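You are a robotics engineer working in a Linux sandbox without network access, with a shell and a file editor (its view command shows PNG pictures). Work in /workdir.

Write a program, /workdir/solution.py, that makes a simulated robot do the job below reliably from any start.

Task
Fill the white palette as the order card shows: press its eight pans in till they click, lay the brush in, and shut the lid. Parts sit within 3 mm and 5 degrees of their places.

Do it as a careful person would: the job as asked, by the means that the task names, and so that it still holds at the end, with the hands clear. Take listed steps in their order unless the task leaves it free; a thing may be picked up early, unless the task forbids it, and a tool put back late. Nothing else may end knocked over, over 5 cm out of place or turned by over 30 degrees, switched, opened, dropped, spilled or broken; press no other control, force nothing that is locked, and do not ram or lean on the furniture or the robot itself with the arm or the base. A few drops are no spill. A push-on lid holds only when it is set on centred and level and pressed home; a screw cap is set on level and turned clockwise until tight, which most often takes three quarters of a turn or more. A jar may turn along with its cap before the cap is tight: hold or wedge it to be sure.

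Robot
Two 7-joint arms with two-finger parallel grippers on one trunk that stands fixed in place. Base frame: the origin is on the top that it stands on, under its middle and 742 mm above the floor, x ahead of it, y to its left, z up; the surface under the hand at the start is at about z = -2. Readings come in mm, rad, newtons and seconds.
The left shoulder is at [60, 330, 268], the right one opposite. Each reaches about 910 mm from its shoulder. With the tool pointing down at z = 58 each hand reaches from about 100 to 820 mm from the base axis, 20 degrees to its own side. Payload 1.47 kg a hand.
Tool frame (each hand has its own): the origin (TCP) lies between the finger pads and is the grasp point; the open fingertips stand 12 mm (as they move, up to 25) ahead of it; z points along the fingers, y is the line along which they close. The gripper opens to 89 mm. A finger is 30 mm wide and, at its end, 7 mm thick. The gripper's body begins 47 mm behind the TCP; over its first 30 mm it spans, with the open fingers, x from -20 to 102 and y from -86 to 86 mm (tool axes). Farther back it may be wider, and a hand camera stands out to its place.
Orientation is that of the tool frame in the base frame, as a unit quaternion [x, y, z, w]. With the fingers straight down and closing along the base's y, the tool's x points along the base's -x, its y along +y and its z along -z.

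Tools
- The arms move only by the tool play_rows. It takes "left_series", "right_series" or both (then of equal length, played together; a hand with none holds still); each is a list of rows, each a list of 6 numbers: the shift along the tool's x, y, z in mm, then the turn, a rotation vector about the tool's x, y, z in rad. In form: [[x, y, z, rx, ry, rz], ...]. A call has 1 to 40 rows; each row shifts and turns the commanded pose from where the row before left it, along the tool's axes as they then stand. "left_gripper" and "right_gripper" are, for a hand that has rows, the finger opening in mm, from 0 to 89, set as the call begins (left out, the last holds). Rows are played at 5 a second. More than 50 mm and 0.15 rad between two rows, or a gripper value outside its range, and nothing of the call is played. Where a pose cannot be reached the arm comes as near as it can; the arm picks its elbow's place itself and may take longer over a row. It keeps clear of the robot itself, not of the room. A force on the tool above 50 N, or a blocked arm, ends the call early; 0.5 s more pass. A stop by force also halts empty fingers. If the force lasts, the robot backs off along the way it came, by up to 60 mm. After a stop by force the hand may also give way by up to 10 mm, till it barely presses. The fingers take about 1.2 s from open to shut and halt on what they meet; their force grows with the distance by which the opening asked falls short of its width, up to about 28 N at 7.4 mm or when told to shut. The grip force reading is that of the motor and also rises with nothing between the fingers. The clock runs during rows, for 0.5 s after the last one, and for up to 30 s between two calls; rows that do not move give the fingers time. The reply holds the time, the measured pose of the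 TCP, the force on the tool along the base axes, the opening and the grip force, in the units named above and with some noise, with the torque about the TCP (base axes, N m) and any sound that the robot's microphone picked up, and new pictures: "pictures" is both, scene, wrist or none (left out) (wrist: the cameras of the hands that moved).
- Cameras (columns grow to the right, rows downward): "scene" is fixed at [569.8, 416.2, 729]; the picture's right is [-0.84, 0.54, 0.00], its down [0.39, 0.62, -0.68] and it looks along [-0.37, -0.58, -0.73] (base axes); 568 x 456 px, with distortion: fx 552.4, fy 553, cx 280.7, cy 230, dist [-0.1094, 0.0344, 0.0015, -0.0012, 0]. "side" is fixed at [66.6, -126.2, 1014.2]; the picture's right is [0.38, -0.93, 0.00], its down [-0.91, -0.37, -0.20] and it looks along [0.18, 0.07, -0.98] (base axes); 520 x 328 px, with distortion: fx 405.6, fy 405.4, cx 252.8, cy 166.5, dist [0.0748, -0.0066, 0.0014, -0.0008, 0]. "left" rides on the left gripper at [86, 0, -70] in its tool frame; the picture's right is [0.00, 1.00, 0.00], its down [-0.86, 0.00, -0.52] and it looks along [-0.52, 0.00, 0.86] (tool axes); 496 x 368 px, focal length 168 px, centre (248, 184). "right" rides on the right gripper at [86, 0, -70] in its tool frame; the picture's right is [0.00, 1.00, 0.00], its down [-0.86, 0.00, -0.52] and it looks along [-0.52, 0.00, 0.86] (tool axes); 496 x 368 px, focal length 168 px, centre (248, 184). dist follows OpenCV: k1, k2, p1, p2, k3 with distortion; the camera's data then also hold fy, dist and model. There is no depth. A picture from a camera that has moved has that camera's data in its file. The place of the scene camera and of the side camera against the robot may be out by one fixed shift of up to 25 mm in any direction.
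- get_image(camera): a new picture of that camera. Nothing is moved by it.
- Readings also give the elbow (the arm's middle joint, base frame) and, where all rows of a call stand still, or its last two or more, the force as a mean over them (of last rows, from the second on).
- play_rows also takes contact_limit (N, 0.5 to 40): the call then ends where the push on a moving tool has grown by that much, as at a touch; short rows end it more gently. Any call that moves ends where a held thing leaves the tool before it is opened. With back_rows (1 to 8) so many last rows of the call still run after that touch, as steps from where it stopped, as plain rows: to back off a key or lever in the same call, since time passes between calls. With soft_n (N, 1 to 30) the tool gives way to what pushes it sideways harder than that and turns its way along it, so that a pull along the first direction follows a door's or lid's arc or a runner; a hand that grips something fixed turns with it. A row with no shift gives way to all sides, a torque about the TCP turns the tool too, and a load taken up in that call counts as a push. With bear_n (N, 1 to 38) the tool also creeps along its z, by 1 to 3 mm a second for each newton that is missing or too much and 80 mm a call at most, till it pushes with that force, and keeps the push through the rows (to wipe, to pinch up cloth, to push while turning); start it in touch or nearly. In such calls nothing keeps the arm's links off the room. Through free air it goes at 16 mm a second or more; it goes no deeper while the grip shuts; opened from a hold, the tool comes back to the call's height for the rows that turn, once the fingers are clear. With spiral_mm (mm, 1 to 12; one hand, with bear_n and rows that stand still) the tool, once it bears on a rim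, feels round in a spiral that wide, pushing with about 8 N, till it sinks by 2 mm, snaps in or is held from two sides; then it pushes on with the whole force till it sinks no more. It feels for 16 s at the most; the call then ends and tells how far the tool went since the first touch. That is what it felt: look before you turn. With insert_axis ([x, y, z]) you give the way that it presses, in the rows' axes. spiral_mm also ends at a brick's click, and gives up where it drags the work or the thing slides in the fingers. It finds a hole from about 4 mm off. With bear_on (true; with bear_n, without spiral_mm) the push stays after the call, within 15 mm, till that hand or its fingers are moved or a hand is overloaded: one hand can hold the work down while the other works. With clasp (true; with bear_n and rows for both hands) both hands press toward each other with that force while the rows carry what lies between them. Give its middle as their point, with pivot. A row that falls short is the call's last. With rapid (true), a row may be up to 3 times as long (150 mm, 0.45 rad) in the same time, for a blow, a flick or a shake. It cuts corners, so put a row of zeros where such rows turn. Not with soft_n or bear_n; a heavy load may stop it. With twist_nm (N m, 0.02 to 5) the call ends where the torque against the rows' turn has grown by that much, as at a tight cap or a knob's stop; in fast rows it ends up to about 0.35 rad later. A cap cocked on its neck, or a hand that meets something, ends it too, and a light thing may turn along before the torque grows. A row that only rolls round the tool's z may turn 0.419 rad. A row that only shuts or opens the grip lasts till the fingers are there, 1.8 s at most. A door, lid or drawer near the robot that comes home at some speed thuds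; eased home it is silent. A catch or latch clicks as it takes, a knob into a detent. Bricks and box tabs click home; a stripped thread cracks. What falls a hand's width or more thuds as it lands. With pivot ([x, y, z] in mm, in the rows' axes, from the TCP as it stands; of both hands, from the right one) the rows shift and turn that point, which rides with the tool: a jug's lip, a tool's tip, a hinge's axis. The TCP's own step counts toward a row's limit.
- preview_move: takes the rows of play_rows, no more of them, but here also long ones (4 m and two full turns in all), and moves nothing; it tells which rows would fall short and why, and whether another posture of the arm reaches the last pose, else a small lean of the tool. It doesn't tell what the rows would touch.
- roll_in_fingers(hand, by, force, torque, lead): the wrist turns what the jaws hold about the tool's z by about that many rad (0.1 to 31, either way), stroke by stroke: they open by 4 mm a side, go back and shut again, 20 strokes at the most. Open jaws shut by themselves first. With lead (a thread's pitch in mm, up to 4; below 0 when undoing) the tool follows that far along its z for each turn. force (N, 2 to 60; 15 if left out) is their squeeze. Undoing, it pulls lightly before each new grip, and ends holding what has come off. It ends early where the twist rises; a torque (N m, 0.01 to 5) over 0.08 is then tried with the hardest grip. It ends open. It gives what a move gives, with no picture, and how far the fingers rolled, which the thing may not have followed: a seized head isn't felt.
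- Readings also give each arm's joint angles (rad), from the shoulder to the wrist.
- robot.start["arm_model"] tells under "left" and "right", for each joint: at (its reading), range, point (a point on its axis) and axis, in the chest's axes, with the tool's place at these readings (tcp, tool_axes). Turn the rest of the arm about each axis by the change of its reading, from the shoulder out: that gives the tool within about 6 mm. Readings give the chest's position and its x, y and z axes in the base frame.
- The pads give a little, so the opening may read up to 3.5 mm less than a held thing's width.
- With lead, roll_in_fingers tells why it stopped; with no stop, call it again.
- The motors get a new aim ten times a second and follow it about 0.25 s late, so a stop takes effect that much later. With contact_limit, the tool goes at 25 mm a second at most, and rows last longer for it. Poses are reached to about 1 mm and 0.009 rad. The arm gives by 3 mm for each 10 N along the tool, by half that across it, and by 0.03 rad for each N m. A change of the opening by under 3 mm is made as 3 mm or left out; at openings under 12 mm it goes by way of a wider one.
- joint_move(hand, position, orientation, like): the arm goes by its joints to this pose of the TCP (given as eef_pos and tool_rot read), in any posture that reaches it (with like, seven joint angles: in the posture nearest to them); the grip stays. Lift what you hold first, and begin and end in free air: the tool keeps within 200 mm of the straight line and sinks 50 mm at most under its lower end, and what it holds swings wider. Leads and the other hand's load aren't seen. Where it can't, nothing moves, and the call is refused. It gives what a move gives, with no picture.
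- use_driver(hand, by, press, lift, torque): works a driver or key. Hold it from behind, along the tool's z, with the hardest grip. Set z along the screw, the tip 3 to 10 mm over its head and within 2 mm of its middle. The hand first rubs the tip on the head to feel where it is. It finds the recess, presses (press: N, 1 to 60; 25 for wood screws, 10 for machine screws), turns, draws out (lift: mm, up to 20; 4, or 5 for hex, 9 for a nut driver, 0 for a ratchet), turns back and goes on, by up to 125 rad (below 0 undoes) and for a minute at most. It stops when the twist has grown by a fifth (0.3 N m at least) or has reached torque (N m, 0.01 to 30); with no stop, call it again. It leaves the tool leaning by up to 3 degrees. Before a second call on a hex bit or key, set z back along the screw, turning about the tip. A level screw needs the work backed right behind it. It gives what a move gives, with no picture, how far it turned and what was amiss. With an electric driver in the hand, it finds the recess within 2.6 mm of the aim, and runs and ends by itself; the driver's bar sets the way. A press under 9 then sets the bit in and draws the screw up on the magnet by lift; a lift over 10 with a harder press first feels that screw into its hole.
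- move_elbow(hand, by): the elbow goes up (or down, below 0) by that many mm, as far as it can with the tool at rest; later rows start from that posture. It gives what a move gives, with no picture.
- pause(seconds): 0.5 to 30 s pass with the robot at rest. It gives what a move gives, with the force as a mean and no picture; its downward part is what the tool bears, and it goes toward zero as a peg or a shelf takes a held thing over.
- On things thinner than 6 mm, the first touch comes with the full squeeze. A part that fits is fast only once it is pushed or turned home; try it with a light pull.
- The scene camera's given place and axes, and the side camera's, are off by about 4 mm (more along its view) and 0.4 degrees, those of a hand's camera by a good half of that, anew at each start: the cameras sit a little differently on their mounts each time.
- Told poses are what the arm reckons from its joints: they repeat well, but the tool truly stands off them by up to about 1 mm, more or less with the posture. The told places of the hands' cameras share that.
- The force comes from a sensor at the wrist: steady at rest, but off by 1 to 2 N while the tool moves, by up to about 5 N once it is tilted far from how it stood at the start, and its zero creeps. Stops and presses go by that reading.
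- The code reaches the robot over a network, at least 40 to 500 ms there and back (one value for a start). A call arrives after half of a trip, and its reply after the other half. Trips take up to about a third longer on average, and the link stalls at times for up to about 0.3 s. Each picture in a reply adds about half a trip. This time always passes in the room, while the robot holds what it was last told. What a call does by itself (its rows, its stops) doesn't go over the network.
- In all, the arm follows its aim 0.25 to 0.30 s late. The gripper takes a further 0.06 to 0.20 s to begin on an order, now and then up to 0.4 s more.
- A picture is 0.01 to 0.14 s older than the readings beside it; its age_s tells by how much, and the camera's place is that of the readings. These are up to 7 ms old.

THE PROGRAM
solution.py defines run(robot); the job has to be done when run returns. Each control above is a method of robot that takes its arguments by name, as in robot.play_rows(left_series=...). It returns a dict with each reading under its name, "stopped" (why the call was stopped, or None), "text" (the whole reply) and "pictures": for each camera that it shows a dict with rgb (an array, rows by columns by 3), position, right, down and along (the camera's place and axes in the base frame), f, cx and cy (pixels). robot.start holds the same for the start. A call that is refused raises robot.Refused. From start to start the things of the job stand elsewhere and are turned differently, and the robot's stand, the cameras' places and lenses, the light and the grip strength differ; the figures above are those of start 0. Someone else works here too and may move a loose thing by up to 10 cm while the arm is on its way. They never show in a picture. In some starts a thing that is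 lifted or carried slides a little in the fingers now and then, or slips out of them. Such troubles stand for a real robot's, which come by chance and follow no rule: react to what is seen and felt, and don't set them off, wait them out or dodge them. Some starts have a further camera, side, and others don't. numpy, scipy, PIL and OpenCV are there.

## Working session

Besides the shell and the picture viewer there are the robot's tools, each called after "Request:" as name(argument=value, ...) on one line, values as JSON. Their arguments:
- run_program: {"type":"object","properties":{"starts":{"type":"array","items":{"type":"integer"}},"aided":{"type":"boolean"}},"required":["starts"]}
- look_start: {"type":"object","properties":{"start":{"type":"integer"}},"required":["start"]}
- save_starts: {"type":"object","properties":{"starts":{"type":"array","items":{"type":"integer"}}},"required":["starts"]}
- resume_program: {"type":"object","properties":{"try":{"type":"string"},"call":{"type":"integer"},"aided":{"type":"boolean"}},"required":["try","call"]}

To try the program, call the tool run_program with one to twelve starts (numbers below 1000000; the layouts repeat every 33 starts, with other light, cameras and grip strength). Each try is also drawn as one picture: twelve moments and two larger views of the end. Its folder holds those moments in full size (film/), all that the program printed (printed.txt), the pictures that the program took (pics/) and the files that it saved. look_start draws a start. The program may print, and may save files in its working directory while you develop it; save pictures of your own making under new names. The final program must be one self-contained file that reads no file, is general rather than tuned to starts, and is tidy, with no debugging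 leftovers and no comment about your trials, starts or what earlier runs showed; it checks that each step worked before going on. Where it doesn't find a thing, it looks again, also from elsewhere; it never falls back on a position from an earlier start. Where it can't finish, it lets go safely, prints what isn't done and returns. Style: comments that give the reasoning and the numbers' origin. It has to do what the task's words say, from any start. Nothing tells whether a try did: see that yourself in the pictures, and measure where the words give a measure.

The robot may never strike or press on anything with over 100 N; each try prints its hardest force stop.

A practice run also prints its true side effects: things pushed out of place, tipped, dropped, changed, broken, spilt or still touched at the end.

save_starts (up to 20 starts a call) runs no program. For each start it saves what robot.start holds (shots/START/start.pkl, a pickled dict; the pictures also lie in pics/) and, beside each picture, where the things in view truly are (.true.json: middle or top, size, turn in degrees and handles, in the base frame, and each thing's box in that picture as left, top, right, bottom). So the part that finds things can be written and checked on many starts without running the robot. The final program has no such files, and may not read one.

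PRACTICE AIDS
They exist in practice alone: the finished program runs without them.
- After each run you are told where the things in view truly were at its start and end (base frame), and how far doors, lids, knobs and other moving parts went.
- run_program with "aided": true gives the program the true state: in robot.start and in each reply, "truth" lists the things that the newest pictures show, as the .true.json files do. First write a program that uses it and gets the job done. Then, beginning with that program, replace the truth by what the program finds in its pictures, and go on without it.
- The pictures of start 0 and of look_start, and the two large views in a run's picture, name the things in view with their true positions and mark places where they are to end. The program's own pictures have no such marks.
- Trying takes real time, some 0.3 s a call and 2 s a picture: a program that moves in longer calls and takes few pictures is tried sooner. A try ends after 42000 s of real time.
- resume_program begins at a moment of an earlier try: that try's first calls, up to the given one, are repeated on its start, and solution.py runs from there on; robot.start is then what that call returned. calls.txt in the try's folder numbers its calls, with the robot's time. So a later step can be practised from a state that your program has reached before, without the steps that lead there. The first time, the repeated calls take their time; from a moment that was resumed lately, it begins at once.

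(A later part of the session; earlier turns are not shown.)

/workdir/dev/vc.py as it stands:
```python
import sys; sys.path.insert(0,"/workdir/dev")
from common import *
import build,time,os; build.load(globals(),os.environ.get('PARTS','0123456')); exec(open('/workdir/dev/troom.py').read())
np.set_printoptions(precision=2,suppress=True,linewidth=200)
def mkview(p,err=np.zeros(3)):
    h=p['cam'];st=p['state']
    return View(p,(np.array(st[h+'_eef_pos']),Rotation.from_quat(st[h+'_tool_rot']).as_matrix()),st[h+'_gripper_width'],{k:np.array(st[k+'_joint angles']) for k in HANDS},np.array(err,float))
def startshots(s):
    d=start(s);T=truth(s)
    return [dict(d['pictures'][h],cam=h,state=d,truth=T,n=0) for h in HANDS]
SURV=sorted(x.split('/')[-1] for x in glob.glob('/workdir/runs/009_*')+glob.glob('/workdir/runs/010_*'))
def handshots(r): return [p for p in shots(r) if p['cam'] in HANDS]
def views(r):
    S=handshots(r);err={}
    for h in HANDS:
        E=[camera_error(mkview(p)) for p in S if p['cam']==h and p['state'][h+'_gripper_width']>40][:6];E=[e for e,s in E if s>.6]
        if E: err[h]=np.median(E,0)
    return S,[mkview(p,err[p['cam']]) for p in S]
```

```bash
cd /workdir && cat src/s2*
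```

```text
# =============================================================================================
# The room and the ways through it
# =============================================================================================
class Box:
    """A thing or an obstacle: its middle, axes and size. Rounding turns it into a cylinder."""

    def __init__(self, p, R, size, rounding=0.):
        self.p, self.R, self.size = np.array(p, float), np.array(R, float), np.array(size, float)
        self.rounding = rounding

    @property
    def yaw(self):
        return heading(self.R[:, 1]) - np.pi / 2

    def at(self, *local):
        return self.p + self.R @ np.array(local, float)

    def local(self, points):
        return (points - self.p) @ self.R

    def spheres(self):
        """Spheres that fill the box, in its own frame."""
        r = self.size.min() / 2
        ticks = [np.linspace(r - side / 2, side / 2 - r, int(np.ceil(side / r / 2))) for side in self.size]
        return np.array([(*centre, r) for centre in itertools.product(*ticks)])


def box_distance(points, boxes):
    """Distance from each point to the nearest of the boxes, negative inside."""
    nearest = np.full(points.shape[:-1], np.inf)
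    for box in boxes:
        x, y, z = np.moveaxis(abs(box.local(points)) - box.size / 2 + [box.rounding, box.rounding, 0], -1, 0)
        flat = np.hypot(x.clip(0), y.clip(0)) + np.maximum(x, y).clip(None, 0) - box.rounding
        nearest = np.minimum(nearest, np.hypot(flat.clip(0), z.clip(0)) + np.maximum(flat, z).clip(None, 0))
    return nearest


def sphere_gap(a, radii_a, b, radii_b):
    """Smallest gap between two sets of spheres, for each posture."""
    squared = (a * a).sum(-1)[..., None] + (b * b).sum(-1)[..., None, :] - 2 * a @ np.swapaxes(b, -1, -2)
    return (np.sqrt(squared.clip(0)) - radii_a[:, None] - radii_b).min((-1, -2))


# The robot's fixed parts: the camera mast (foot, neck, plate, leaning pole), then each arm's
# flange and the sockets behind it.
STAND = [Box((0, 0, 25), np.eye(3), (114, 114, 54), 57), Box((0, 0, 75), np.eye(3), (96, 96, 56), 48),
         Box((-25, 0, 109), np.eye(3), (192, 58, 22)), Box((-69, 0, 370), turn(1, -.23), (44, 44, 520), 10)]
STAND += [Box((60, 330 * side, 6), np.eye(3), (128, 128, 24), 64) for side in (1, -1)]
STAND += [Box((2, 330 * side, 55), np.eye(3), (44, 70, 60)) for side in (1, -1)]
# Round the arms' feet the robot's guard keeps to coarser shapes; preview_move shows their size.
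GUARDED = STAND + [Box((x, 330 * side, z), np.eye(3), size, rounding) for side in (1, -1)
                   for x, z, size, rounding in ((60, 50, (125, 125, 110), 31), (20, 61, (104, 116, 55), 52))]


class Room:
    """What is known about the table and the things on it."""

    def __init__(self):
        self.table = -5.  # a first guess, as the robot stands on the table; vision and touch refine it
        self.things = {}  # the loose things by name
        self.rolls = collections.Counter()  # the quarter turns that a fallen pan needs to lie powder up
        self.palette = None
        self.lid_angle = None
        self.lid_sags = True  # left leaning back, it sinks to its stop as the palette is worked on
        self.filled = set()  # the wells with a pan in them
        self.fixed = []  # the card, the cartons and whatever else must stay untouched
        self.posture = {}
        self.failed = collections.Counter()

    @contextlib.contextmanager
    def trying(self, *way):
        """Counts a setback against a way of doing a step, given from the general to the particular."""
        try:
            yield
        except Setback:
            self.failed.update(way[:length] for length in range(2, len(way) + 1))
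            raise

    def doubt(self, *way):
        """What a way costs for the setbacks that it and its kin have had, so that others get their turn."""
        return .5 * sum(self.failed[way[:length]] for length in range(2, len(way) + 1))

    def changed(self, **changes):
        """A copy for trying out a plan."""
        room = copy.copy(self)
        room.things, room.posture = dict(self.things), dict(self.posture)
        vars(room).update(changes)
        return room

    def lid(self, angle=None):
        R = self.palette.R @ turn(0, -(self.lid_angle if angle is None else angle))
        length = LID_LENGTH + 6  # with its tab
        return Box(self.palette.at(*HINGE) + R @ [0, -length / 2, LID_THICKNESS / 2], R,
                   (DECK[0], length, LID_THICKNESS))

    def deck(self, height=16.):
        """The palette's base; by default as high as the pans and the brush stand in it."""
        return Box(self.palette.at(0, 0, height / 2), self.palette.R, (*DECK[:2], height))

    def seat(self, well, bottom=4.):
        """A pan in its well, or for None the brush in its trough, with its bottom that high."""
        if well is None:
            return Box(self.palette.at(0, TROUGH_V, bottom + BRUSH[2] / 2), self.palette.R, BRUSH)
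        return Box(self.palette.at(WELL_U[well], WELL_V, bottom + PAN[2] / 2), self.palette.R, PAN)

    def over_deck(self, point):
        """Whether a pan with its middle there must lie at least partly on the palette."""
        return (abs(self.palette.local(point))[:2] < DECK[:2] / 2 + 8).all()

    def obstacles(self, ignore=()):
        named = dict(self.things)
        if self.palette is not None:
            named.update(deck=self.deck(), lid=self.lid())
            if self.lid_sags and self.lid_angle > 1.9:
                named.update(sagged_lid=self.lid(LID_STOP))
        return GUARDED + self.fixed + [box for name, box in named.items() if name not in ignore]

    def clearance(self, hand, q, tool, ignore=()):
        """The least room round the arm in each posture. Ignoring 'table' lets the fingers touch it."""
        centres, radii = arm_spheres(hand, q, tool)
        ends = np.cumsum([len(spheres) for spheres in ARM_SPHERES])
        padded = radii + ARM_ROOM * (np.arange(len(radii)) < ends[-1])
        gap = sphere_gap(centres[:, ends[3] + 3:], padded[ends[3] + 3:], centres[:, :ends[1]], radii[:ends[1]])
        centres, radii, padded = centres[:, ends[0]:], radii[ends[0]:], padded[ends[0]:]
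        other = arm_spheres(OTHER[hand], self.posture[OTHER[hand]], hand_spheres(89))
        gap = np.minimum(gap, sphere_gap(centres, radii, *other) - ROOM_BETWEEN_ARMS)
        above = centres[..., 2] - self.table
        if 'table' in ignore:
            above[:, radii < 10] = np.inf
        return np.minimum(gap, (np.minimum(above, box_distance(centres, self.obstacles(ignore))) - padded).min(1))


def best_posture(room, hand, p, R, tool, ignore=(), wanted=12.):
    """The plainest posture for a pose that leaves room round the arm, with its cost, or None."""
    q = postures(hand, p, R)
    q = q[np.argsort(strain(q))]
    # With the arm swivelled flat or the wrist turned over, rows make the elbow wander.
    q = q[(abs(q[:, 2]) < 1.25) & (abs(q[:, 4]) < 1.5)]
    if not len(q):
        return None
    # What the hand itself runs into, no posture can mend.
    most = (box_distance(placed(tool, p, R), room.obstacles(ignore)) - tool[:, 3]).min()
    if most < 0:
        return None
    gap = room.clearance(hand, q[:1], tool, ignore)
    if gap[0] < min(wanted, most - .01):
        q = q[::len(q) // 16 + 1]
        gap = room.clearance(hand, q, tool, ignore)
    cost = strain(q[:len(gap)]) + 2 * (1 - gap / wanted).clip(0) ** 2 + 1e3 * (gap < 0)
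    best = np.argmin(cost)
    return (q[best], cost[best]) if gap[best] >= 0 else None


def follow(room, hand, q, R, points, tool, ignore=(), least=0.):
    """The last posture of a straight move through the points, or None if it can't be made."""
    path = [q]
    for p in points:
        q = nearest_posture(hand, p, R, q)
        if q is None or abs(q - path[-1])[3:].max() > .6:
            return None
        path.append(q)
    return q if room.clearance(hand, np.array(path[1:]), tool, ignore).min() >= least else None


def between(hand, a, b):
    """Postures on the joints' straight way from a to b, some 15 mm apart at the tool."""
    p = link_frames(hand, np.linspace(a, b, 9))[-1][0]
    length = np.linalg.norm(np.diff(p, axis=0), axis=1).sum() + 110 * abs(b - a).max()
    return np.linspace(a, b, int(length / 15) + 3)


def short_legs(hand, a, b):
    """Stops on the joints' straight way from a to b, so close together that joint_move keeps to it.

    It would take a way of its own where the tool strays 200 mm from a line or sinks by 50 mm, and
    it refuses to tilt a load by more than 1 rad at a time.
    """
    p, R = link_frames(hand, np.linspace(a, b, 17))[-1]
    if (np.linalg.norm(p - np.linspace(p[0], p[-1], 17), axis=1).max() < 140
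            and p[:, 2].min() > p[[0, -1], 2].min() - 35 and np.ptp(np.arcsin(R[:, 2, 0])) < .85):
        return [b]
    return short_legs(hand, a, (a + b) / 2) + short_legs(hand, (a + b) / 2, b)


def find_way(room, hand, goal, tool, spare, refused):
    """Postures that lead to the goal round all obstacles and refused postures, or None."""
    start = room.posture[hand]
    ends = np.array([start, goal])
    end_p, end_R = link_frames(hand, ends)[-1]
    end_gap = room.clearance(hand, ends, tool)

    def free(q):
        # Next to either end there need be no more room than there is at that end.
        away = np.linalg.norm(link_frames(hand, q)[-1][0][:, None] - end_p, axis=2)
        need = np.minimum((end_gap - 3 + .04 * away).min(1), spare)
        return ((room.clearance(hand, q, tool) >= np.maximum(need, min(end_gap.min() - 1, 0)))
                & (abs(q[:, None] - refused).max(2) > .1).all(1))

    if free(between(hand, start, goal)).all():
        return short_legs(hand, start, goal)
    # A roadmap of random postures, whose legs are checked only once a shortest way uses them.
    nodes = [start, goal]
    for (q, p, R), rise in itertools.product(zip(ends, end_p, end_R), (25, 60, 110, 180)):
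        nodes += [nearest_posture(hand, p + rise * UP, R, q), nearest_posture(hand, p - rise * R[:, 2], R, q)]
    nodes = [q for q in nodes if q is not None]
    rng, blocked, clear = np.random.default_rng(0), set(), set()
    bearings = [heading(p - SHOULDER[hand]) for p in end_p]
    for widen in (.2, .5, 1., 1.):
        for _ in range(30):
            bearing = rng.uniform(min(bearings) - widen, max(bearings) + widen)
            p = SHOULDER[hand] + turn(2, bearing)[:, 0] * rng.uniform(190, 560)
            p[2] = end_p[:, 2].min() + rng.uniform(0, 350 * widen)
            q = plain_posture(hand, p, pointing_down(bearing))
            if q is not None:
                q[6] = rng.choice([start[6], goal[6], rng.uniform(*sorted(ends[:, 6]))])
                nodes += [q] if free(q[None])[0] else []
        q = np.array(nodes)
        p = link_frames(hand, q)[-1][0] * [1, 1, 2]  # climbing counts double, so loads stay low
        length = np.linalg.norm(p[:, None] - p, axis=2) + 100 * abs(q[:, None] - q).max(2) + 100
        for _ in range(150):
            for i, j in blocked:
                length[i, j] = length[j, i] = 0
            before = dijkstra(length, indices=1, return_predecessors=True)[1]
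            if before[0] < 0:
                break
            way = [0]
            while way[-1] != 1:
                way.append(before[way[-1]])
            for leg in zip(way, way[1:]):
                if leg not in clear and not free(between(hand, q[leg[0]], q[leg[1]])).all():
                    blocked.add(leg)
                    break
                clear.add(leg)
            else:
                return [stop for i, j in zip(way, way[1:]) for stop in short_legs(hand, q[i], q[j])]
    return None


# Postures of an idle arm, upright and folded outward. Its shoulder bulges by 124 mm on one side,
# which these turn outward, backward or forward, out of the working arm's way.
PARKS = [np.array([q1, q2, -np.pi / 2 - q1, 2. - lean, 0, np.pi - 2, 0])
         for q1, q2, lean in ((-2.9, .25, .06), (1.3, -.25, .25), (-1.57, .25, .25))]


def parks(room, hand):
    """The parks for an arm, beginning with the one that it is in, if any."""
    return sorted(PARKS, key=lambda park: abs(park - room.posture[hand]).max() > .3)


class Reach:
    """A way to bring one hand to a pose: straight in from a point above, where it can look first."""

    def __init__(self, hand, p, R, opening, ignore, back, posture, cost, other):
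        self.hand, self.p, self.R, self.opening = hand, p, R, opening
        self.ignore = ignore  # what the hand may touch there
        self.back, self.posture = back, posture  # from the pose to that point, and the joints there
        self.cost, self.other = cost, other  # other is the idle arm's park


def plan_reach(room, hand, p, R, opening, ignore=(), back=40.):
    """How a hand can get to a pose with the other arm parked; None if it can't."""
    tool, ignore, other = hand_spheres(opening), ('table', *ignore), OTHER[hand]
    if (box_distance(placed(tool, p, R), room.obstacles(ignore)) < tool[:, 3]).any():
        return None
    best = None
    for rank, park in enumerate(parks(room, other)):
        extra = .3 if rank else .15 * (abs(park - room.posture[other]).max() > .3)
        if best is not None and best.cost < extra + .1:
            break
        trial = room.changed(posture={**room.posture, other: park})
        found = best_posture(trial, hand, p, R, tool, ignore)
        if found is None or (best is not None and best.cost <= found[1] + extra):
            continue
        for far, way in itertools.product((back, .6 * back), (-R[:, 2], UP)):
            q = follow(trial, hand, found[0], R, p + np.outer([.25, .5, .75, 1], far * way), tool, ignore)
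            if q is not None:
                best = Reach(hand, p, R, opening, ignore, far * way, q, found[1] + extra + .5 * (far < back), park)
                break
    return best


class Grip:
    """How a hand holds a thing.

    quarter counts quarter turns about the vertical, and shift moves the thing along the pads.
    A final grip is one in which it goes into the palette: the fingertips then stay 3 mm above
    its bottom, since a pan sinks 2.5 mm into its well before it meets the catch. In a rolling
    grip a pan is laid down a quarter turn on, with that face up which looked along its x.
    """

    def __init__(self, quarter, tilt, shift, final, rolling=False):
        self.quarter, self.tilt, self.shift, self.final, self.rolling = quarter, tilt, shift, final, rolling
        self.tip_gap = 3. if final else 1.5

    def width(self, thing):
        return thing.size[1 - self.quarter % 2]

    def pose(self, thing):
        yaw = thing.yaw + self.quarter * np.pi / 2
        R, width = pointing_down(yaw, self.tilt), self.width(thing)
        # Tilted fingers hold with their low corner, so that part of the pad goes to the middle.
        p = thing.p - self.shift * turn(2, yaw)[:, 0] - R @ [-10 * np.sin(2 * self.tilt), 0, finger_reach(width) - 4]
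        p[2] = thing.p[2] - thing.size[2] / 2 + self.tip_gap - low_corner(R, width)[2]
        return p, R


Option = collections.namedtuple('Option', 'cost grip reach')
NO_OPTION = Option(np.inf, None, None)


def cheapest(options):
    return min(options, key=lambda option: option.cost, default=NO_OPTION)


def press_pose(room, well, grip):
    """Where the shut fingers press a pan that was set in with that grip."""
    seat = room.seat(well, 5.5)
    p, R = grip.pose(seat)
    top = seat.at(0, 0, PAN[2] / 2) - low_corner(R, 0)
    return (top if grip.tilt else np.r_[p[:2], top[2]]), R


def plan_places(room, well, hands=HANDS):
    """The ways to set a pan into its well, or the brush into its trough."""
    seat, options = room.seat(well, 5.5), []
    for tilt, hand, quarter in itertools.product((0, .25, -.25, .45, .6), hands, (0, 2)):
        # Steep tilts are for wells right by the robot; they lean the way that keeps the camera on top.
        if tilt > .3 and cheapest(options).cost < 2 * tilt:
            break
        # The fingers are 10 mm wider than a pan and would land on its neighbour, so they stand out
        # toward an empty well. Tilted ones clear both neighbours.
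        for side in [0] if tilt or well is None else [side for side in (1, -1) if well + side not in room.filled]:
            grip = Grip(quarter, tilt, 4 * side * (quarter - 1), True)
            reach = plan_reach(room, hand, *grip.pose(seat), grip.width(seat) + 7, ('deck',))
            if reach and (well is None or plan_reach(room, hand, *press_pose(room, well, grip), 0, ('deck',))):
                options.append(Option(reach.cost + 2 * abs(tilt) + room.doubt(well, hand, tilt, quarter), grip, reach))
    return options


def plan_pick(room, name, hand, grip):
    """The way to take a thing in one grip, with the fingers as wide as its neighbours allow."""
    thing = room.things[name]
    ignore = (name, 'deck') if room.over_deck(thing.p) else (name,)
    for extra, play in ((0, 14), (.7, 8)):
        reach = plan_reach(room, hand, *grip.pose(thing), grip.width(thing) + play, ignore)
        if reach is not None:
            return Option(reach.cost + extra + room.doubt(name, hand, grip.tilt, grip.quarter), grip, reach)
    return NO_OPTION


def plan_onward_pick(room, name, places):
    """The best way to take a thing so that it can go straight on to one of the places, or be righted."""
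    if room.rolls[name]:
        # The hand leans toward the powder and holds the pan by its upper corner, so that the
        # fingertips stand out by only 2.5 mm beyond the face on which it is to lie.
        grip = Grip(0, -.55, room.things[name].size[0] / 2 - 20, False, rolling=True)
        pick = cheapest(plan_pick(room, name, hand, grip) for hand in HANDS)
        return pick._replace(cost=pick.cost + cheapest(places).cost)
    best, tried = NO_OPTION, set()
    for place in sorted(places, key=lambda option: option.cost):
        hand, tilt, shift = hold = place.reach.hand, place.grip.tilt, place.grip.shift
        if hold in tried or place.cost > best.cost - .1:
            continue
        tried.add(hold)
        pick = cheapest(plan_pick(room, name, hand, Grip(quarter, tilt, shift, True)) for quarter in (0, 2))
        best = cheapest([best, pick._replace(cost=pick.cost + place.cost)])
    return best


def plan_any_pick(room, name, limit):
    """The best way to take a thing anyhow, for less than limit."""
    quarters = (0, 2) if name == 'brush' or room.rolls[name] == 1 else range(4)  # no finger on the powder
    shifts = (0, 22, -22) if name == 'brush' else (0, 5, -5, 10, -10)
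    best = NO_OPTION
    for tilt, shift, quarter, hand in itertools.product((0, .25, -.25, .45, -.45, .65, -.62, .8), shifts, quarters, HANDS):
        extra = 2 * abs(tilt) + abs(shift) / 20
        if extra + .1 < min(limit, best.cost):
            pick = plan_pick(room, name, hand, Grip(quarter, tilt, shift, False))
            best = cheapest([best, pick._replace(cost=pick.cost + extra)])
    return best


def lies_flat(room, name):
    """False for a thing on the palette, and for a brush that may lean on something."""
    thing = room.things[name]
    if name != 'brush':
        return not room.over_deck(thing.p)
    axis = np.linspace(thing.at(-62, 0, 0), thing.at(62, 0, 0), 20)
    return box_distance(axis, room.obstacles((name,))[len(GUARDED):]).min() > 2


def plan_fetch(room, name, well):
    """The best next step toward putting a thing in, as (Option, angle for the lid).

    A grip that isn't final means laying the thing aside and taking it anew, which costs 1.2;
    swinging the lid out of the way or back costs 1.
    """
    bare = room.changed()
    del bare.things[name]
    open_angle = LID_OPEN if room.lid_angle < LID_OPEN - .12 else room.lid_angle
    open_places = plan_places(bare.changed(lid_angle=open_angle), well)
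    best, best_angle = NO_OPTION, room.lid_angle
    for angle in [room.lid_angle] + [a for a in (open_angle, 1.75, 1.4, 1.05, .8) if abs(a - room.lid_angle) > .1]:
        swing = float(angle != room.lid_angle)
        if swing + cheapest(open_places).cost >= best.cost:
            break
        trial = room.changed(lid_angle=angle)
        places = open_places if angle == open_angle else plan_places(bare.changed(lid_angle=angle), well)
        pick = plan_onward_pick(trial, name, places) if lies_flat(room, name) else NO_OPTION
        later = 1.2 + min(cheapest(places).cost, cheapest(open_places).cost + 1)
        aside = plan_any_pick(trial, name, min(pick.cost, best.cost - swing) - later)
        pick = cheapest([pick, aside._replace(cost=aside.cost + later)])
        if pick.cost + swing < best.cost:
            best, best_angle = pick._replace(cost=pick.cost + swing), angle
    return best, best_angle


def spot_name(point):
    return tuple(point[:2] // 60)


def plan_aside(room, held, carried):
    """A free spot for the thing in the hand, from which it can be taken in the grip that it needs next."""
    hand, name, well, grip, load = held
    # Whichever way the table stands, it covers this area between the arms.
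    spots = np.array([(x, y, room.table + load.size[2] / 2) for x in range(150, 401, 15) for y in range(-270, 271, 15)])
    space = np.minimum(*(box_distance(spots + height * UP, room.obstacles()) for height in (0, 70)))
    space -= load.size.max() / 2
    merit = space.clip(None, 75) - .04 * np.linalg.norm(spots - carried.p, axis=1) - 1e3 * (space < 15)
    after = room.changed(lid_angle=max(room.lid_angle, LID_OPEN - .03))
    places, best = plan_places(after, well), NO_OPTION
    while merit.max() > -500 and best.cost > cheapest(places).cost + .6:
        spot = spots[merit.argmax()]
        merit[np.linalg.norm(spots - spot, axis=1) < 60] = -1e3
        for spin in np.radians([0, 45, -45, 90, -90, 135, -135, 180]):
            after.things[name] = thing = Box(spot, turn(2, carried.yaw + spin), load.size)
            R, width = thing.R @ load.R.T, grip.width(thing)
            p = spot - R @ load.p
            p[2] = max(p[2], room.table - low_corner(R, width)[2])
            reach = plan_reach(room, hand, p, R, width + 10)
            if reach is not None and reach.cost < best.cost:
                onward = min(plan_onward_pick(after, name, places).cost, 20)
                best = cheapest([best, Option(reach.cost + onward + .05 * abs(spin) + 2 * room.doubt('spot', spot_name(reach.p)), grip, reach)])
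    return best


def lid_push(room, angle, closing, u, R):
    """The TCP of shut fingers that push the lid at that angle, 14 mm in from its free edge."""
    F, v = room.palette.R @ turn(0, -angle), room.palette.R[:, 1]
    rim = room.palette.at(u, *HINGE[1:]) + F @ [0, -LID_LENGTH - 2, LID_THICKNESS * closing]
    # They push the edge with their side, except where the lid's top faces up at them.
    tip = rim + 14 * (F[:, 1] if closing and F[:, 2] @ R[:, 2] < 0 else R[:, 2])
    tip += (1 if closing else -1) * (abs(v @ R[:, :2]) @ [15, 8]) * v
    return tip - R[:, 2] * finger_reach(0) + 15 * abs(R[2, 0]) * UP


def plan_lid(room, target):
    """How to push the lid along its arc to an angle, as (Reach, u, quarter), or None."""
    sense = np.sign(target - room.lid_angle)
    angles = np.linspace(room.lid_angle, target, 5)
    room = room.changed(lid_sags=False)
    choices = itertools.product((0, .3, -.3), (0, 45, -45, 92, -92), (.17, .1), range(4), HANDS)
    best, least = None, np.inf
    for tilt, u, run_up, quarter, hand in choices:
        extra = 2 * abs(tilt) + abs(u) / 120 + .5 * (run_up < .17) + room.doubt('lid', hand, u, quarter)
        if extra + .1 >= least:
            continue
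        R = pointing_down(room.palette.yaw + quarter * np.pi / 2, tilt)
        reach = plan_reach(room, hand, lid_push(room, angles[0] - sense * run_up, sense < 0, u, R), R, 0)
        if reach is None or reach.cost + extra >= least:
            continue
        q, trial = reach.posture, room.changed(posture={**room.posture, OTHER[hand]: reach.other})
        for angle in angles:
            # The lid is taken to be a little ahead, so that the intended touch doesn't count.
            trial.lid_angle, p = angle + .12 * sense, lid_push(room, angle, sense < 0, u, R)
            q = follow(trial, hand, q, R, [p - 30 * R[:, 2], p], hand_spheres(0), ('deck',))
            if q is None:
                break
        else:
            best, least = (reach, u, quarter), reach.cost + extra
    return best
```

```bash
cd /workdir && cat src/s3* && cat dev/mk.sh dev/t8.py dev/x_g3.py
```

```text
# =============================================================================================
# Moving the arms
# =============================================================================================
def rows_through(start, poses):
    """The rows of play_rows that lead from one pose through the others."""
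    rows = []
    for (p0, R0), (p1, R1) in zip([start] + poses, poses):
        rows.append(np.r_[(p1 - p0) @ R0, Rotation.from_matrix(R0.T @ R1).as_rotvec()].tolist())
    return rows


class Arms:
    """The robot's controls in terms of poses in the base frame."""

    def __init__(self, robot, room):
        self.robot, self.room = robot, room
        self.heard = ''
        self.note(robot.start)
        # Rows count from the commanded pose, which differs from the measured one under load.
        self.aim = {hand: self.pose(hand) for hand in HANDS}

    def note(self, reply):
        self.reading = reply
        self.heard += ' '.join(line for line in reply.get('text', '').splitlines() if line.startswith('heard'))
        self.room.posture = {hand: np.array(reply[f'{hand}_joint angles']) for hand in HANDS}
        return reply

    def pose(self, hand):
        return (np.array(self.reading[f'{hand}_eef_pos']),
                Rotation.from_quat(self.reading[f'{hand}_tool_rot']).as_matrix())

    def opening(self, hand):
        return self.reading[f'{hand}_gripper_width']

    def force(self, hand):
        return np.array(self.reading[f'{hand}_ft_force'])

    def play(self, hand, poses, opening=None, **options):
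        """One row to each pose. A stop that wasn't asked for is a setback."""
        if opening is not None:
            options[f'{hand}_gripper'] = float(opening)
        for first in range(0, len(poses), 40):
            part = poses[first:first + 40]
            rows = rows_through(self.aim[hand], part)
            reply = self.note(self.robot.play_rows(**{f'{hand}_series': rows}, **options))
            if 'out of reach' in reply['text']:
                self.aim[hand] = self.pose(hand)
                if reply['stopped'] or np.linalg.norm(self.aim[hand][0] - part[-1][0]) > 2:
                    raise Setback(f'the {hand} arm falls short')
            elif not reply['stopped']:
                self.aim[hand] = part[-1]
            elif 'as much as was asked' in reply['stopped']:
                start, (end, R) = self.aim[hand][0], part[-1]
                way = (end - start) / np.linalg.norm(end - start)
                self.aim[hand] = start + way * ((self.pose(hand)[0] - start) @ way), R
                break
            else:
                self.aim[hand] = self.pose(hand)
                raise Setback(reply['stopped'])
        return reply

    def move(self, hand, p, R=None, step=25., rest=0, **options):
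        """Straight to a pose, then some rows at rest."""
        p0, R0 = self.aim[hand]
        spin = np.zeros(3) if R is None else Rotation.from_matrix(R0.T @ R).as_rotvec()
        count = int(max(np.linalg.norm(p - p0) / step, np.linalg.norm(spin) / .13)) + 1
        shares = np.r_[np.arange(1, count + 1) / count, np.ones(rest)]
        poses = [(p0 + (p - p0) * s, R0 @ Rotation.from_rotvec(spin * s).as_matrix()) for s in shares]
        return self.play(hand, poses, **options)

    def shift(self, hand, by, **options):
        return self.move(hand, self.aim[hand][0] + by, **options)

    def touch(self, hand, by, limit=3., step=1.5):
        """Feel along a line; True at a touch. The limit lies above the 2 N that motion alone reads."""
        return bool(self.shift(hand, by, step=step, contact_limit=limit)['stopped'])

    def press(self, hand, sound, step):
        """From a touch, push down harder step by step till the sound is heard, and let go.

        Returns how low the TCP came.
        """
        start, idle, lowest = self.aim[hand][0], self.force(hand) * [1, 1, 0], self.pose(hand)[0][2]
        with contextlib.suppress(Setback):  # the jolt as a catch gives way may stop the call
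            for _ in range(30):
                force = self.force(hand) - idle
                if sound in self.heard or force[2] > 42:  # catches take about 35 N at most, and calls stop at 50 N
                    break
                # A millimetre adds 3.3 N at most. Under load the tool also strays sideways and would
                # drag the palette, so it gives way to that force.
                self.shift(hand, np.r_[.15 * force[:2], -min(step, (47 - force[2]) / 3.3)], rest=2)
                lowest = min(lowest, self.pose(hand)[0][2])
        self.move(hand, start + 2 * UP, step=6)
        return lowest

    def set_opening(self, hand, opening):
        self.play(hand, [self.aim[hand]], opening)
        return self.opening(hand)

    def swing(self, hand, q, halvings=3):
        """To a posture by the joints; False if the robot refuses even in short legs."""
        p, R = link_frames(hand, q)[-1]
        try:
            reply = self.note(self.robot.joint_move(hand=hand, position=p.tolist(), like=q.tolist(),
                                                    orientation=Rotation.from_matrix(R).as_quat().tolist()))
        except self.robot.Refused:
            stops = (self.room.posture[hand] + q) / 2, q
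            return halvings > 0 and all(self.swing(hand, stop, halvings - 1) for stop in stops)
        self.aim[hand] = self.pose(hand) if reply['stopped'] else (p, R)
        if reply['stopped']:
            raise Setback(reply['stopped'])
        return True

    def travel(self, hand, goal, load=None):
        """Round the obstacles to a posture; load is the Box that the hand holds, in its frame."""
        room, tool, refused = self.room, hand_spheres(self.opening(hand)), np.zeros((0, 7))
        if load is not None:
            spheres = load.spheres()
            tool = np.r_[tool, np.c_[placed(spheres, load.p, load.R), spheres[:, 3]]]
        while len(refused) < 4:
            way = find_way(room, hand, goal, tool, 18, refused) or find_way(room, hand, goal, tool, 5, refused)
            if way is None:
                break
            stuck = next((q for q in way if not self.swing(hand, q)), None)
            if stuck is None:
                return
            refused = np.r_[refused, [(room.posture[hand] + stuck) / 2]]
        raise Setback(f'the {hand} arm finds no free way')

    def park(self, hand, q=None):
        q = parks(self.room, hand)[0] if q is None else q
        if abs(self.room.posture[hand] - q).max() > .3:
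            self.travel(hand, q)

    def approach(self, reach, load=None):
        """To the point above a pose. Empty fingers travel at the narrower of their two openings."""
        hand = reach.hand
        self.park(OTHER[hand], reach.other)
        change = 0 if load is not None else reach.opening - self.opening(hand)
        if change < -1.5:
            self.set_opening(hand, reach.opening)
        self.travel(hand, reach.posture, load)
        if change > 1.5:
            self.set_opening(hand, reach.opening)

    def back_off(self, hand):
        """Out from among the things after a setback: back along the fingers or straight up."""
        p, R = self.aim[hand] = self.pose(hand)
        tool = hand_spheres(self.opening(hand))

        def space(by):
            centres = placed(tool, p + by, R)
            gaps = np.minimum(box_distance(centres, self.room.obstacles()), centres[:, 2] - self.room.table)
            return (gaps - tool[:, 3]).min()

        if space(0) < 20:
            self.shift(hand, max((-40 * R[:, 2], 40 * UP, 0 * UP), key=lambda by: space(by) + space(by / 2)), step=12)
#!/bin/bash
cd /workdir; if [ "$1" = final ]; then cat src/s[0-9]*.py > solution.py; else cat src/s[0-9]*.py dev/tap.py dev/dbg.py $1 > solution.py; fi; python -m py_compile solution.py && wc -l solution.py
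exec(open('/workdir/dev/vc.py').read())
C=[([1.78,-.44,.35,3.06,-.22,1.08,2.72],[76.9,-215.5,50.2]),([.11,-.44,-.08,3.05,.31,1.1,.33],[155,-259.3,56.9]),([.96,-.31,-1.11,2.92,.08,1.09,-2.71],[153.3,-258,37.4]),([2.18,-.47,-.17,3.06,-.43,1.13,-.26],[79.7,-216,53.3]),([.34,-.4,-.39,3.02,.19,1.08,-2.74],[157.9,-261.1,52.5]),([1.16,-.32,1.09,2.93,-.08,1.09,2.71],[83.3,-218.7,32.6])]
for q,p in C:
    q=np.array(q);R=link_frames('right',q)[-1][1];q=nearest_posture('right',np.array(p),R,q);tool=hand_spheres(26);c,r=arm_spheres('right',q,tool);c=c[0]
    ends=np.cumsum([len(s) for s in ARM_SPHERES]);d=box_distance(c,GUARDED)-r;d[:ends[0]]=99;i=d.argmin()
    D=np.linalg.norm(c[ends[3]+3:,None]-c[:ends[1]],axis=2)-r[ends[3]+3:,None]-r[:ends[1]];a,b=np.unravel_index(D.argmin(),D.shape);a+=ends[3]+3
    f=lambda i:tool[i-ends[-1]] if i>=ends[-1] else ('link',int((i>=ends).sum()))
    print(q,'guard %.1f'%d[i],f(i),c[i]-[60,-330,0],'self %.1f'%D.min(),f(a),f(b))


def _run(robot):
    job=Job(robot);arms=job.arms;room=job.room;h='right';out=[];c=SHOULDER[h]*[1,1,0];room.table=-6.
    arms.shift(h,-40*arms.aim[h][1][:,2])
    room.fixed = [Box((480, 200, 50), np.eye(3), (500, 500, 130)),Box((560, -300, 50), np.eye(3), (300, 500, 130)),Box((200,-100,0),np.eye(3),(400,400,40))]
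    for ang in np.radians([120,105,90,75,60,45,30,15,0,-30,-45,-90,-120,-143]):
        e=turn(2,ang)[:,0]
        for dy,sg in ((np.pi,1),(0,-1),(np.pi/2+.4,1),(-np.pi/2-.4,1),(np.pi/2-.4,-1),(-np.pi/2+.4,-1)):
            R=pointing_down(ang+dy,.62*sg);f=best_posture(room,h,c+170*e+75*UP,R,hand_spheres(50))
            if f is None: continue
            try: arms.travel(h,f[0])
            except Setback: continue
            for w in (26,48):
                arms.set_opening(h,w)
                for tilt in ((.65,.8) if sg>0 else (-.62,)):
                    R=pointing_down(ang+dy,tilt);P=[(c+r*e+22*UP,R) for r in np.arange(160,60,-3.5)]
                    out.append((ang,dy,tilt,w,P,room.posture[h],robot.preview_move(**{h+'_series':rows_through(arms.aim[h],P)})['text']))
    pickle.dump(out,open('guard.pkl','wb'))
```

```bash
cd /workdir && cat src/s7*
```

```text
# =============================================================================================
# The job
# =============================================================================================
Held = collections.namedtuple('Held', 'hand name well grip load')  # load is its Box in the tool frame


class Job:
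    def __init__(self, robot):
        self.room = Room()
        self.arms = Arms(robot, self.room)
        self.eyes = Eyes(robot, self.arms, self.room)
        self.held = None
        self.order = None
        self.clicked = set()  # the wells whose pan was heard to click
        self.upset = False  # a setback has still to be recovered from

    # ---- taking and laying down

    def carried(self):
        """The held thing in the base frame."""
        (p, R), load = self.arms.pose(self.held.hand), self.held.load
        return Box(p + R @ load.p, R @ load.R, load.size)

    def in_tool(self, hand, thing):
        p, R = self.arms.pose(hand)
        return Box((thing.p - p) @ R, R.T @ thing.R, thing.size)

    def descend(self, reach, p, R):
        """Down the planned way to a corrected pose, and on till something is felt; returns the way back."""
        arms, hand = self.arms, reach.hand
        # The last 6 mm go straight down, so that a wrong height doesn't shift the hand. Empty fingers
        # leave a slanted way there and end a little short; a load has to land right on its spot.
        way = [p + reach.back * share for share in (1, .7, .4)]
        way.append(p + 6 * (UP if self.held else reach.back / reach.back[2]))
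        ignore = ('deck', *reach.ignore, *self.room.things)
        if follow(self.room, hand, self.room.posture[hand], R, way, hand_spheres(reach.opening), ignore, -4) is None:
            raise Setback('the way down is no longer free')
        arms.move(hand, way[0], R)
        if not (arms.touch(hand, way[-1] - way[0], 5, 4) or arms.touch(hand, -17 * UP)):
            raise Setback('the hand feels no ground')
        return way[0]

    def lies_as_planned(self, name, option):
        """Take a close look at a thing before gripping it."""
        room, (_, grip, reach) = self.room, option
        planned = room.things[name]
        self.eyes.inspect(name, reach.hand)
        thing, tool = room.things[name], hand_spheres(reach.opening)
        neighbours = [box for other, box in room.things.items() if other != name]
        return (self.eyes.trust[name] and np.linalg.norm(thing.p - planned.p) < 12
                and abs(wrap(thing.yaw - planned.yaw)) < .25
                and (box_distance(placed(tool, *grip.pose(thing)), neighbours) > tool[:, 3] - 2).all())

    def pick(self, name, well, option):
        """Take a thing: the fingertips feel for the ground beside it, rise a little and close."""
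        room, arms, (_, grip, reach) = self.room, self.arms, option
        hand, thing = reach.hand, room.things[name]
        (p, R), width = grip.pose(thing), grip.width(thing)
        above = self.descend(reach, p, R)
        felt, ground = arms.pose(hand)[0][2] + low_corner(R, reach.opening)[2], thing.p[2] - thing.size[2] / 2
        if not room.over_deck(thing.p):  # there they may as well have landed in a hollow or on a pan
            if felt > ground + 4.5:  # vision tells heights to within 3 mm
                self.eyes.trust[name] = MISSING
                raise Setback(f'the hand is stopped on its way to the {name} one')
            ground = felt
        rise = max(ground - felt, 0) + grip.tip_gap
        arms.shift(hand, (rise + low_corner(R, reach.opening)[2] - low_corner(R, width)[2]) * UP)
        # Asking for 8 mm less than the width gives the full grip.
        if abs(arms.set_opening(hand, width - 8) - width) > 2.5:
            arms.set_opening(hand, reach.opening)
            self.eyes.missed(name)
            raise Setback(f'the fingers missed the {name} one')
        load = self.in_tool(hand, Box([*thing.p[:2], ground + thing.size[2] / 2], thing.R, thing.size))
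        load.p[1] = 0  # the fingers centre what they grip
        if grip.rolling:
            load = Box(load.p, load.R @ turn(1, np.pi / 2), load.size[::-1])
            room.rolls[name] -= 1
        self.held = Held(hand, name, well, grip, load)
        self.eyes.take(name)
        arms.play(hand, [(point, R) for point in np.linspace(arms.aim[hand][0] + 5 * UP, above, 4)])

    def still_holds(self):
        return abs(self.arms.opening(self.held.hand) - self.held.grip.width(self.held.load)) < 4

    def forget_load(self, trust):
        """The held thing now lies under the hand."""
        thing, name = self.carried(), self.held.name
        thing.p[2] = self.room.table + thing.size[2] / 2 + DECK[2] * self.room.over_deck(thing.p)
        self.eyes.put(name, Box(thing.p, turn(2, thing.yaw), thing.size), trust)
        self.held = None

    def release(self, play):
        if not self.still_holds():
            raise Setback('the load is gone')
        self.arms.set_opening(self.held.hand, self.held.grip.width(self.held.load) + play)
        self.forget_load(SEEN)

    def lay_aside(self):
        hand, load, reach = self.held.hand, self.held.load, plan_aside(self.room, self.held, self.carried()).reach
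        if reach is None:
            raise Setback('there is no free spot on the table')
        with self.room.trying('spot', spot_name(reach.p)):
            self.arms.approach(reach, load)
            above = self.descend(reach, reach.p, reach.R)
        self.release(10)
        self.arms.move(hand, above, step=12)

    def fetch(self, name, well):
        """Get a thing into a hand in a grip in which it can go into its well."""
        room = self.room
        for _ in range(10):
            self.eyes.seek(name)
            option, angle = plan_fetch(room, name, well)
            if option.reach is None:
                self.eyes.missed(name)
                raise Setback(f'neither hand can reach the {name} one')
            if angle != room.lid_angle:
                self.swing_lid(angle)
                continue
            with room.trying(name, option.reach.hand, option.grip.tilt, option.grip.quarter):
                self.arms.approach(option.reach)
                if not self.lies_as_planned(name, option):
                    continue
                self.pick(name, well, option)
            if option.grip.final:
                return
            self.lay_aside()
        raise Setback(f'the {name} one keeps getting away')

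    # ---- the palette

    def placing(self, option):
        return self.room.trying(self.held.well, self.held.hand, option.grip.tilt, option.grip.quarter)

    def load_outline(self):
        thing = self.carried()
        return Box(thing.p, thing.R, thing.size + 5)

    def hover(self):
        """Bring the held thing over its place and measure the palette; returns (Option, View)."""
        hand, _, well, grip, load = self.held
        for _ in range(4):
            option = cheapest(place for place in plan_places(self.room, well, [hand])
                              if (place.grip.tilt, place.grip.shift) == (grip.tilt, grip.shift))
            if option.reach is None:
                break
            with self.placing(option):
                self.arms.approach(option.reach, load)
            if not self.still_holds():
                raise Setback('the load is gone')
            view = self.eyes.view(hand)
            if self.eyes.check_palette(view, [self.load_outline()]):
                return option, view
        raise Setback("the place can't be reached in this grip")

    def feel_into_well(self, hand, target):
        """Set the held pan down round the target, a TCP at the deck's height, till it sinks in.

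        The well leaves only 0.5 mm on each side, about what vision and the arm are good for.
        Each miss rules out the places round it, and the next try goes where most chance is left.
        """
        arms, axes = self.arms, self.room.palette.R[:, :2]
        offsets = patch((7, 5), spacing=.2)
        chance = (1 + ((offsets / [1.1, .8]) ** 2).sum(1)) ** -2.5
        fits = (abs(offsets[:, None] - offsets) < .45).all(2)
        for _ in range(14):
            (aim, R), stands = arms.aim[hand], arms.pose(hand)[0]
            goal = aim + target + axes @ offsets[(fits @ chance).argmax()] - stands
            # Always coming from the same side makes the joints stick in the same way.
            side = 2 * turn(2, heading(goal - SHOULDER[hand]))[:, 1]
            arms.play(hand, [(aim + 3 * UP, R), (goal + 4 * UP + side, R), (goal + 2 * UP, R)])
            arms.touch(hand, -7 * UP, step=.8)
            landed = arms.pose(hand)[0] - target
            if landed[2] < -1.3:
                return True
            chance[(abs(offsets - landed @ axes) < .45).all(1)] *= .1
        return False

    def insert(self, option, view):
        """Lower the held pan into its well and let go of it; returns the way back."""
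        room, arms, (_, grip, reach) = self.room, self.arms, option
        hand, name, well = self.held[:3]
        pan = find_held_pan(view, self.carried())
        if np.linalg.norm(pan.p - self.carried().p) > 4.5:  # the fingers would land on the next pan
            raise Setback(f'the {name} pan has slid in the fingers')
        self.held = self.held._replace(load=self.in_tool(hand, pan))
        # Set down 4 mm off on purpose, the pan stands on the deck. That gives the deck's height by
        # feel, and a picture in which the pan and its well compare without parallax.
        seat = room.seat(well, DECK[2])
        R = grip.pose(seat)[1]
        above = self.descend(reach, seat.at(0, 4, 0) - R @ self.held.load.p, R)
        view, stands = self.eyes.view(hand), arms.pose(hand)[0]
        if not self.eyes.check_palette(view, [self.load_outline()]):
            raise Setback('the palette has moved')
        seat, pan = room.seat(well, DECK[2]), self.carried()
        pan.p[2] = seat.p[2]
        if not self.feel_into_well(hand, stands + seat.p - find_held_pan(view, pan).p):
            raise Setback(f"the {name} pan doesn't go into its well")
        self.release(7)
        return above

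    def press_pan(self, hand, well, grip):
        """Press a pan that lies in its well till it clicks; returns how high its top came to stand.

        It would slide in the grip at 20 N, which is less than its catch may need, so the shut
        fingers press it from above: in the middle, and failing that toward either end.
        """
        room, arms = self.room, self.arms
        top, R = press_pose(room, well, grip)[0] + 6 * UP, arms.aim[hand][1]
        arms.move(hand, np.r_[arms.aim[hand][0][:2], top[2]])
        arms.set_opening(hand, 0)
        lowest = np.inf
        for v in (0, 7, -7, 0):
            arms.move(hand, top + v * room.palette.R[:, 1])
            arms.touch(hand, -12 * UP)
            lowest = arms.press(hand, 'snap', 2.) + low_corner(R, 0)[2]
            if 'snap' in arms.heard:
                break
            arms.shift(hand, 3 * UP)
        return lowest - room.table

    def set_pan(self, name, well):
        room, arms = self.room, self.arms
        self.fetch(name, well)
        option, view = self.hover()
        hand = option.reach.hand
        with self.placing(option):
            above = self.insert(option, view)
            # A pan on its catch sticks so fast that it would lift the palette: it is never pulled out.
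            self.eyes.take(name)
            room.filled.add(well)
            height = self.press_pan(hand, well, option.grip)
        if 'snap' not in arms.heard and height > DECK[2] + PAN[2] - 1.8:  # on the rim, not 2.6 mm lower on the catch
            room.filled.discard(well)
            self.eyes.put(name, room.seat(well, DECK[2]), SEEN)
            raise Setback(f'the {name} pan has missed its well')
        arms.move(hand, above, step=15)

    def press_again(self, well):
        """Press a pan that was left on its catch, with whichever hand does that best."""
        room, arms, options = self.room, self.arms, []
        for hand, quarter, tilt in itertools.product(HANDS, range(4), (0, .25, -.25)):
            # Along the pan the shut fingers are narrower than it, so its neighbours take none of the force.
            grip = Grip(quarter, tilt, 0, True)
            reach = plan_reach(room, hand, *press_pose(room, well, grip), 0, ('deck',)) if tilt or quarter % 2 else None
            if reach is not None:
                options.append(Option(reach.cost + 2 * abs(tilt) + room.doubt(well, hand, tilt, quarter), grip, reach))
        _, grip, reach = cheapest(options)
        if reach is None:
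            raise Setback(f'neither hand can reach the {self.order[well]} pan')
        with room.trying(well, reach.hand, grip.tilt, grip.quarter):
            arms.approach(reach)
            if not self.eyes.check_palette(self.eyes.view(reach.hand)):
                raise Setback('the palette has moved')
            self.press_pan(reach.hand, well, grip)
            if 'snap' not in arms.heard:
                raise Setback(f"the {self.order[well]} pan doesn't click")
        arms.shift(reach.hand, reach.back, step=15)

    def fill(self, well):
        if well not in self.room.filled:
            self.set_pan(self.order[well], well)
        if 'snap' not in self.arms.heard:
            self.press_again(well)
        self.clicked.add(well)

    def check_brush(self, hand):
        room, view = self.room, self.eyes.view(hand)
        self.eyes.check_palette(view, [room.seat(None)])
        brush, seat = self.eyes.brush_on_deck(view), room.seat(None)
        if brush is None:
            self.eyes.trust['brush'] = MISSING
            raise Setback("the brush isn't in its trough")
        room.things['brush'] = brush = measure_brush(view, brush)
        # The task allows 3 mm and 5 degrees, of which this measure may itself take up one each.
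        if np.linalg.norm(seat.local(brush.p)[:2]) > 2 or abs(wrap(brush.yaw - seat.yaw, np.pi)) > np.radians(4):
            raise Setback('the brush lies askew')

    def lay_brush(self):
        self.fetch('brush', None)
        option, view = self.hover()
        hand, seat = self.held.hand, self.room.seat(None)
        R = option.grip.pose(seat)[1]
        load = self.in_tool(hand, measure_brush(view, self.carried()))
        with self.placing(option):
            above = self.descend(option.reach, seat.p - R @ load.p, R)
            self.release(7)
            self.arms.move(hand, above, step=8)
            self.check_brush(hand)
        self.eyes.take('brush')

    def push_lid(self, reach, u, target):
        """From the point above a planned start, push the lid along its arc, for the palette slides at 1 N."""
        room, arms, hand, R = self.room, self.arms, reach.hand, reach.R
        closing = target < room.lid_angle
        arms.move(hand, reach.p + reach.back)
        if arms.touch(hand, -reach.back, 4, 4):
            raise Setback('the fingers are stopped on their way to the lid')
        angles = np.linspace(room.lid_angle, target, int(abs(target - room.lid_angle) / .06) + 2)
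        arc = [lid_push(room, angle, closing, u, R) for angle in angles]
        points = [*np.linspace(arms.aim[hand][0], arc[0], 4)[1:-1], *arc]
        self.eyes.palette_lost = True  # till the lid has been seen at its new angle
        if arms.play(hand, [(point, R) for point in points], contact_limit=9)['stopped']:
            arms.aim[hand] = arms.pose(hand)
        away = arms.aim[hand][0] + (6 if closing else -6) * room.lid(target).R[:, 2] * [1, 1, closing]
        arms.play(hand, [(away - rise * R[:, 2], R) for rise in (0, 10, 22, 35)])
        room.lid_angle = target

    def swing_lid(self, target):
        room, eyes = self.room, self.eyes
        for _ in range(4):
            plan, planned = plan_lid(room, target), room.lid()
            if plan is None:
                raise Setback('neither hand can reach the lid')
            reach, u, quarter = plan
            with room.trying('lid', reach.hand, u, quarter):
                self.arms.approach(reach)
                eyes.check_lid(reach.hand)
                if np.linalg.norm(room.lid().at(u, -45, 0) - planned.at(u, -45, 0)) < 7:
                    self.push_lid(reach, u, target)
                    eyes.check_lid(reach.hand)
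                    return
        raise Setback('the lid keeps moving')

    def shut_lid(self):
        room, arms = self.room, self.arms
        if 'click' in arms.heard:
            return
        if room.lid_angle > 1.2 and plan_lid(room, .1) is None:
            self.swing_lid(1.)
        if room.lid_angle > .2:
            self.swing_lid(.1)
        options = []
        for hand, quarter, tilt, u in itertools.product(HANDS, range(4), (0, .3, -.3), (0, 35, -35)):
            # The catch is at the middle of the front bar.
            R, way = pointing_down(room.palette.yaw + quarter * np.pi / 2, tilt), ('catch', hand, u, quarter)
            p = room.palette.at(u, HINGE[1] - LID_LENGTH + 7, HINGE[2] + LID_THICKNESS + 3) - low_corner(R, 0)
            reach = plan_reach(room, hand, p, R, 0, ('deck', 'lid'))
            if reach is not None:
                options.append(Option(reach.cost + 2 * abs(tilt) + abs(u) / 40 + room.doubt(*way), way, reach))
        _, way, reach = cheapest(options)
        if reach is None:
            raise Setback("neither hand can reach the lid's catch")
        with room.trying(*way):
            arms.approach(reach)
            above = self.descend(reach, reach.p, reach.R)
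            arms.press(reach.hand, 'click', 1.)  # in longer steps the lid would slam home once the catch gives way
            arms.move(reach.hand, above, step=15)
            if 'click' not in arms.heard:
                self.eyes.palette_lost = True
                raise Setback("the lid didn't click")

    # ---- the whole

    def recover(self):
        """Back to empty hands that are clear of everything, and to a palette whose place is known."""
        if self.held is not None and not self.still_holds():
            self.forget_load(MISSING)
        for hand in HANDS:
            self.arms.back_off(hand)
        if self.held is not None:
            self.lay_aside()
        if self.eyes.palette_lost:
            self.eyes.seek_palette()
        self.upset = False

    def attempt(self, step, *arguments, tries=7):
        """Repeat a step till it works; False if it never does."""
        for _ in range(tries):
            try:
                if self.upset:
                    self.recover()
                step(*arguments)
                return True
            except Setback as setback:
                self.upset = True
                print(f'Setback: {setback}')
        return False

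    def survey(self):
        # A repeated round looks from other places.
        shift = self.eyes.rng.uniform(-50, 50, 3) * bool(self.eyes.offset)
        self.order = self.eyes.survey(shift)

    def effort(self, well):
        name = self.order[well]
        return plan_fetch(self.room, name, well)[0].cost if self.eyes.trust[name] and name in self.room.things else np.inf

    def work(self):
        """Do the steps in their order; returns what isn't done."""
        if not self.attempt(self.survey):
            return ['the pans', 'the brush', 'the lid']
        for _ in range(2):  # a pan that fails gets another turn once the others are out of its way
            left = sorted(set(range(len(self.order))) - self.clicked)
            while left and (not self.upset or self.attempt(self.recover, tries=3)):
                # The row grows from one pan outward, so that each new pan has an empty well beside it.
                well = min([well for well in left if {well - 1, well + 1} & self.room.filled] or left, key=self.effort)
                left.remove(well)
                self.arms.heard = ''
                self.attempt(self.fill, well)
        missing = [f'the {name} pan' for well, name in enumerate(self.order) if well not in self.clicked]
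        if missing or not self.attempt(self.lay_brush):
            return missing + ['the brush', 'the lid']
        return [] if self.attempt(self.shut_lid) else ['the lid']

    def withdraw(self):
        """Leave the hands empty and clear. What couldn't be laid aside is set down where it is."""
        arms = self.arms
        if self.held is not None:
            self.attempt(self.recover, tries=2)
        if self.held is not None:
            with contextlib.suppress(Setback):
                arms.touch(self.held.hand, (self.room.table - self.carried().p[2]) * UP, 4, 4)
                self.release(10)
        for step, hand in itertools.product((arms.back_off, arms.park), HANDS):
            with contextlib.suppress(Setback):
                step(hand)


def run(robot):
    job = Job(robot)
    undone = job.work()
    job.withdraw()
    print('Not done: ' + ', '.join(undone) if undone else 'The palette is filled and shut.')
```

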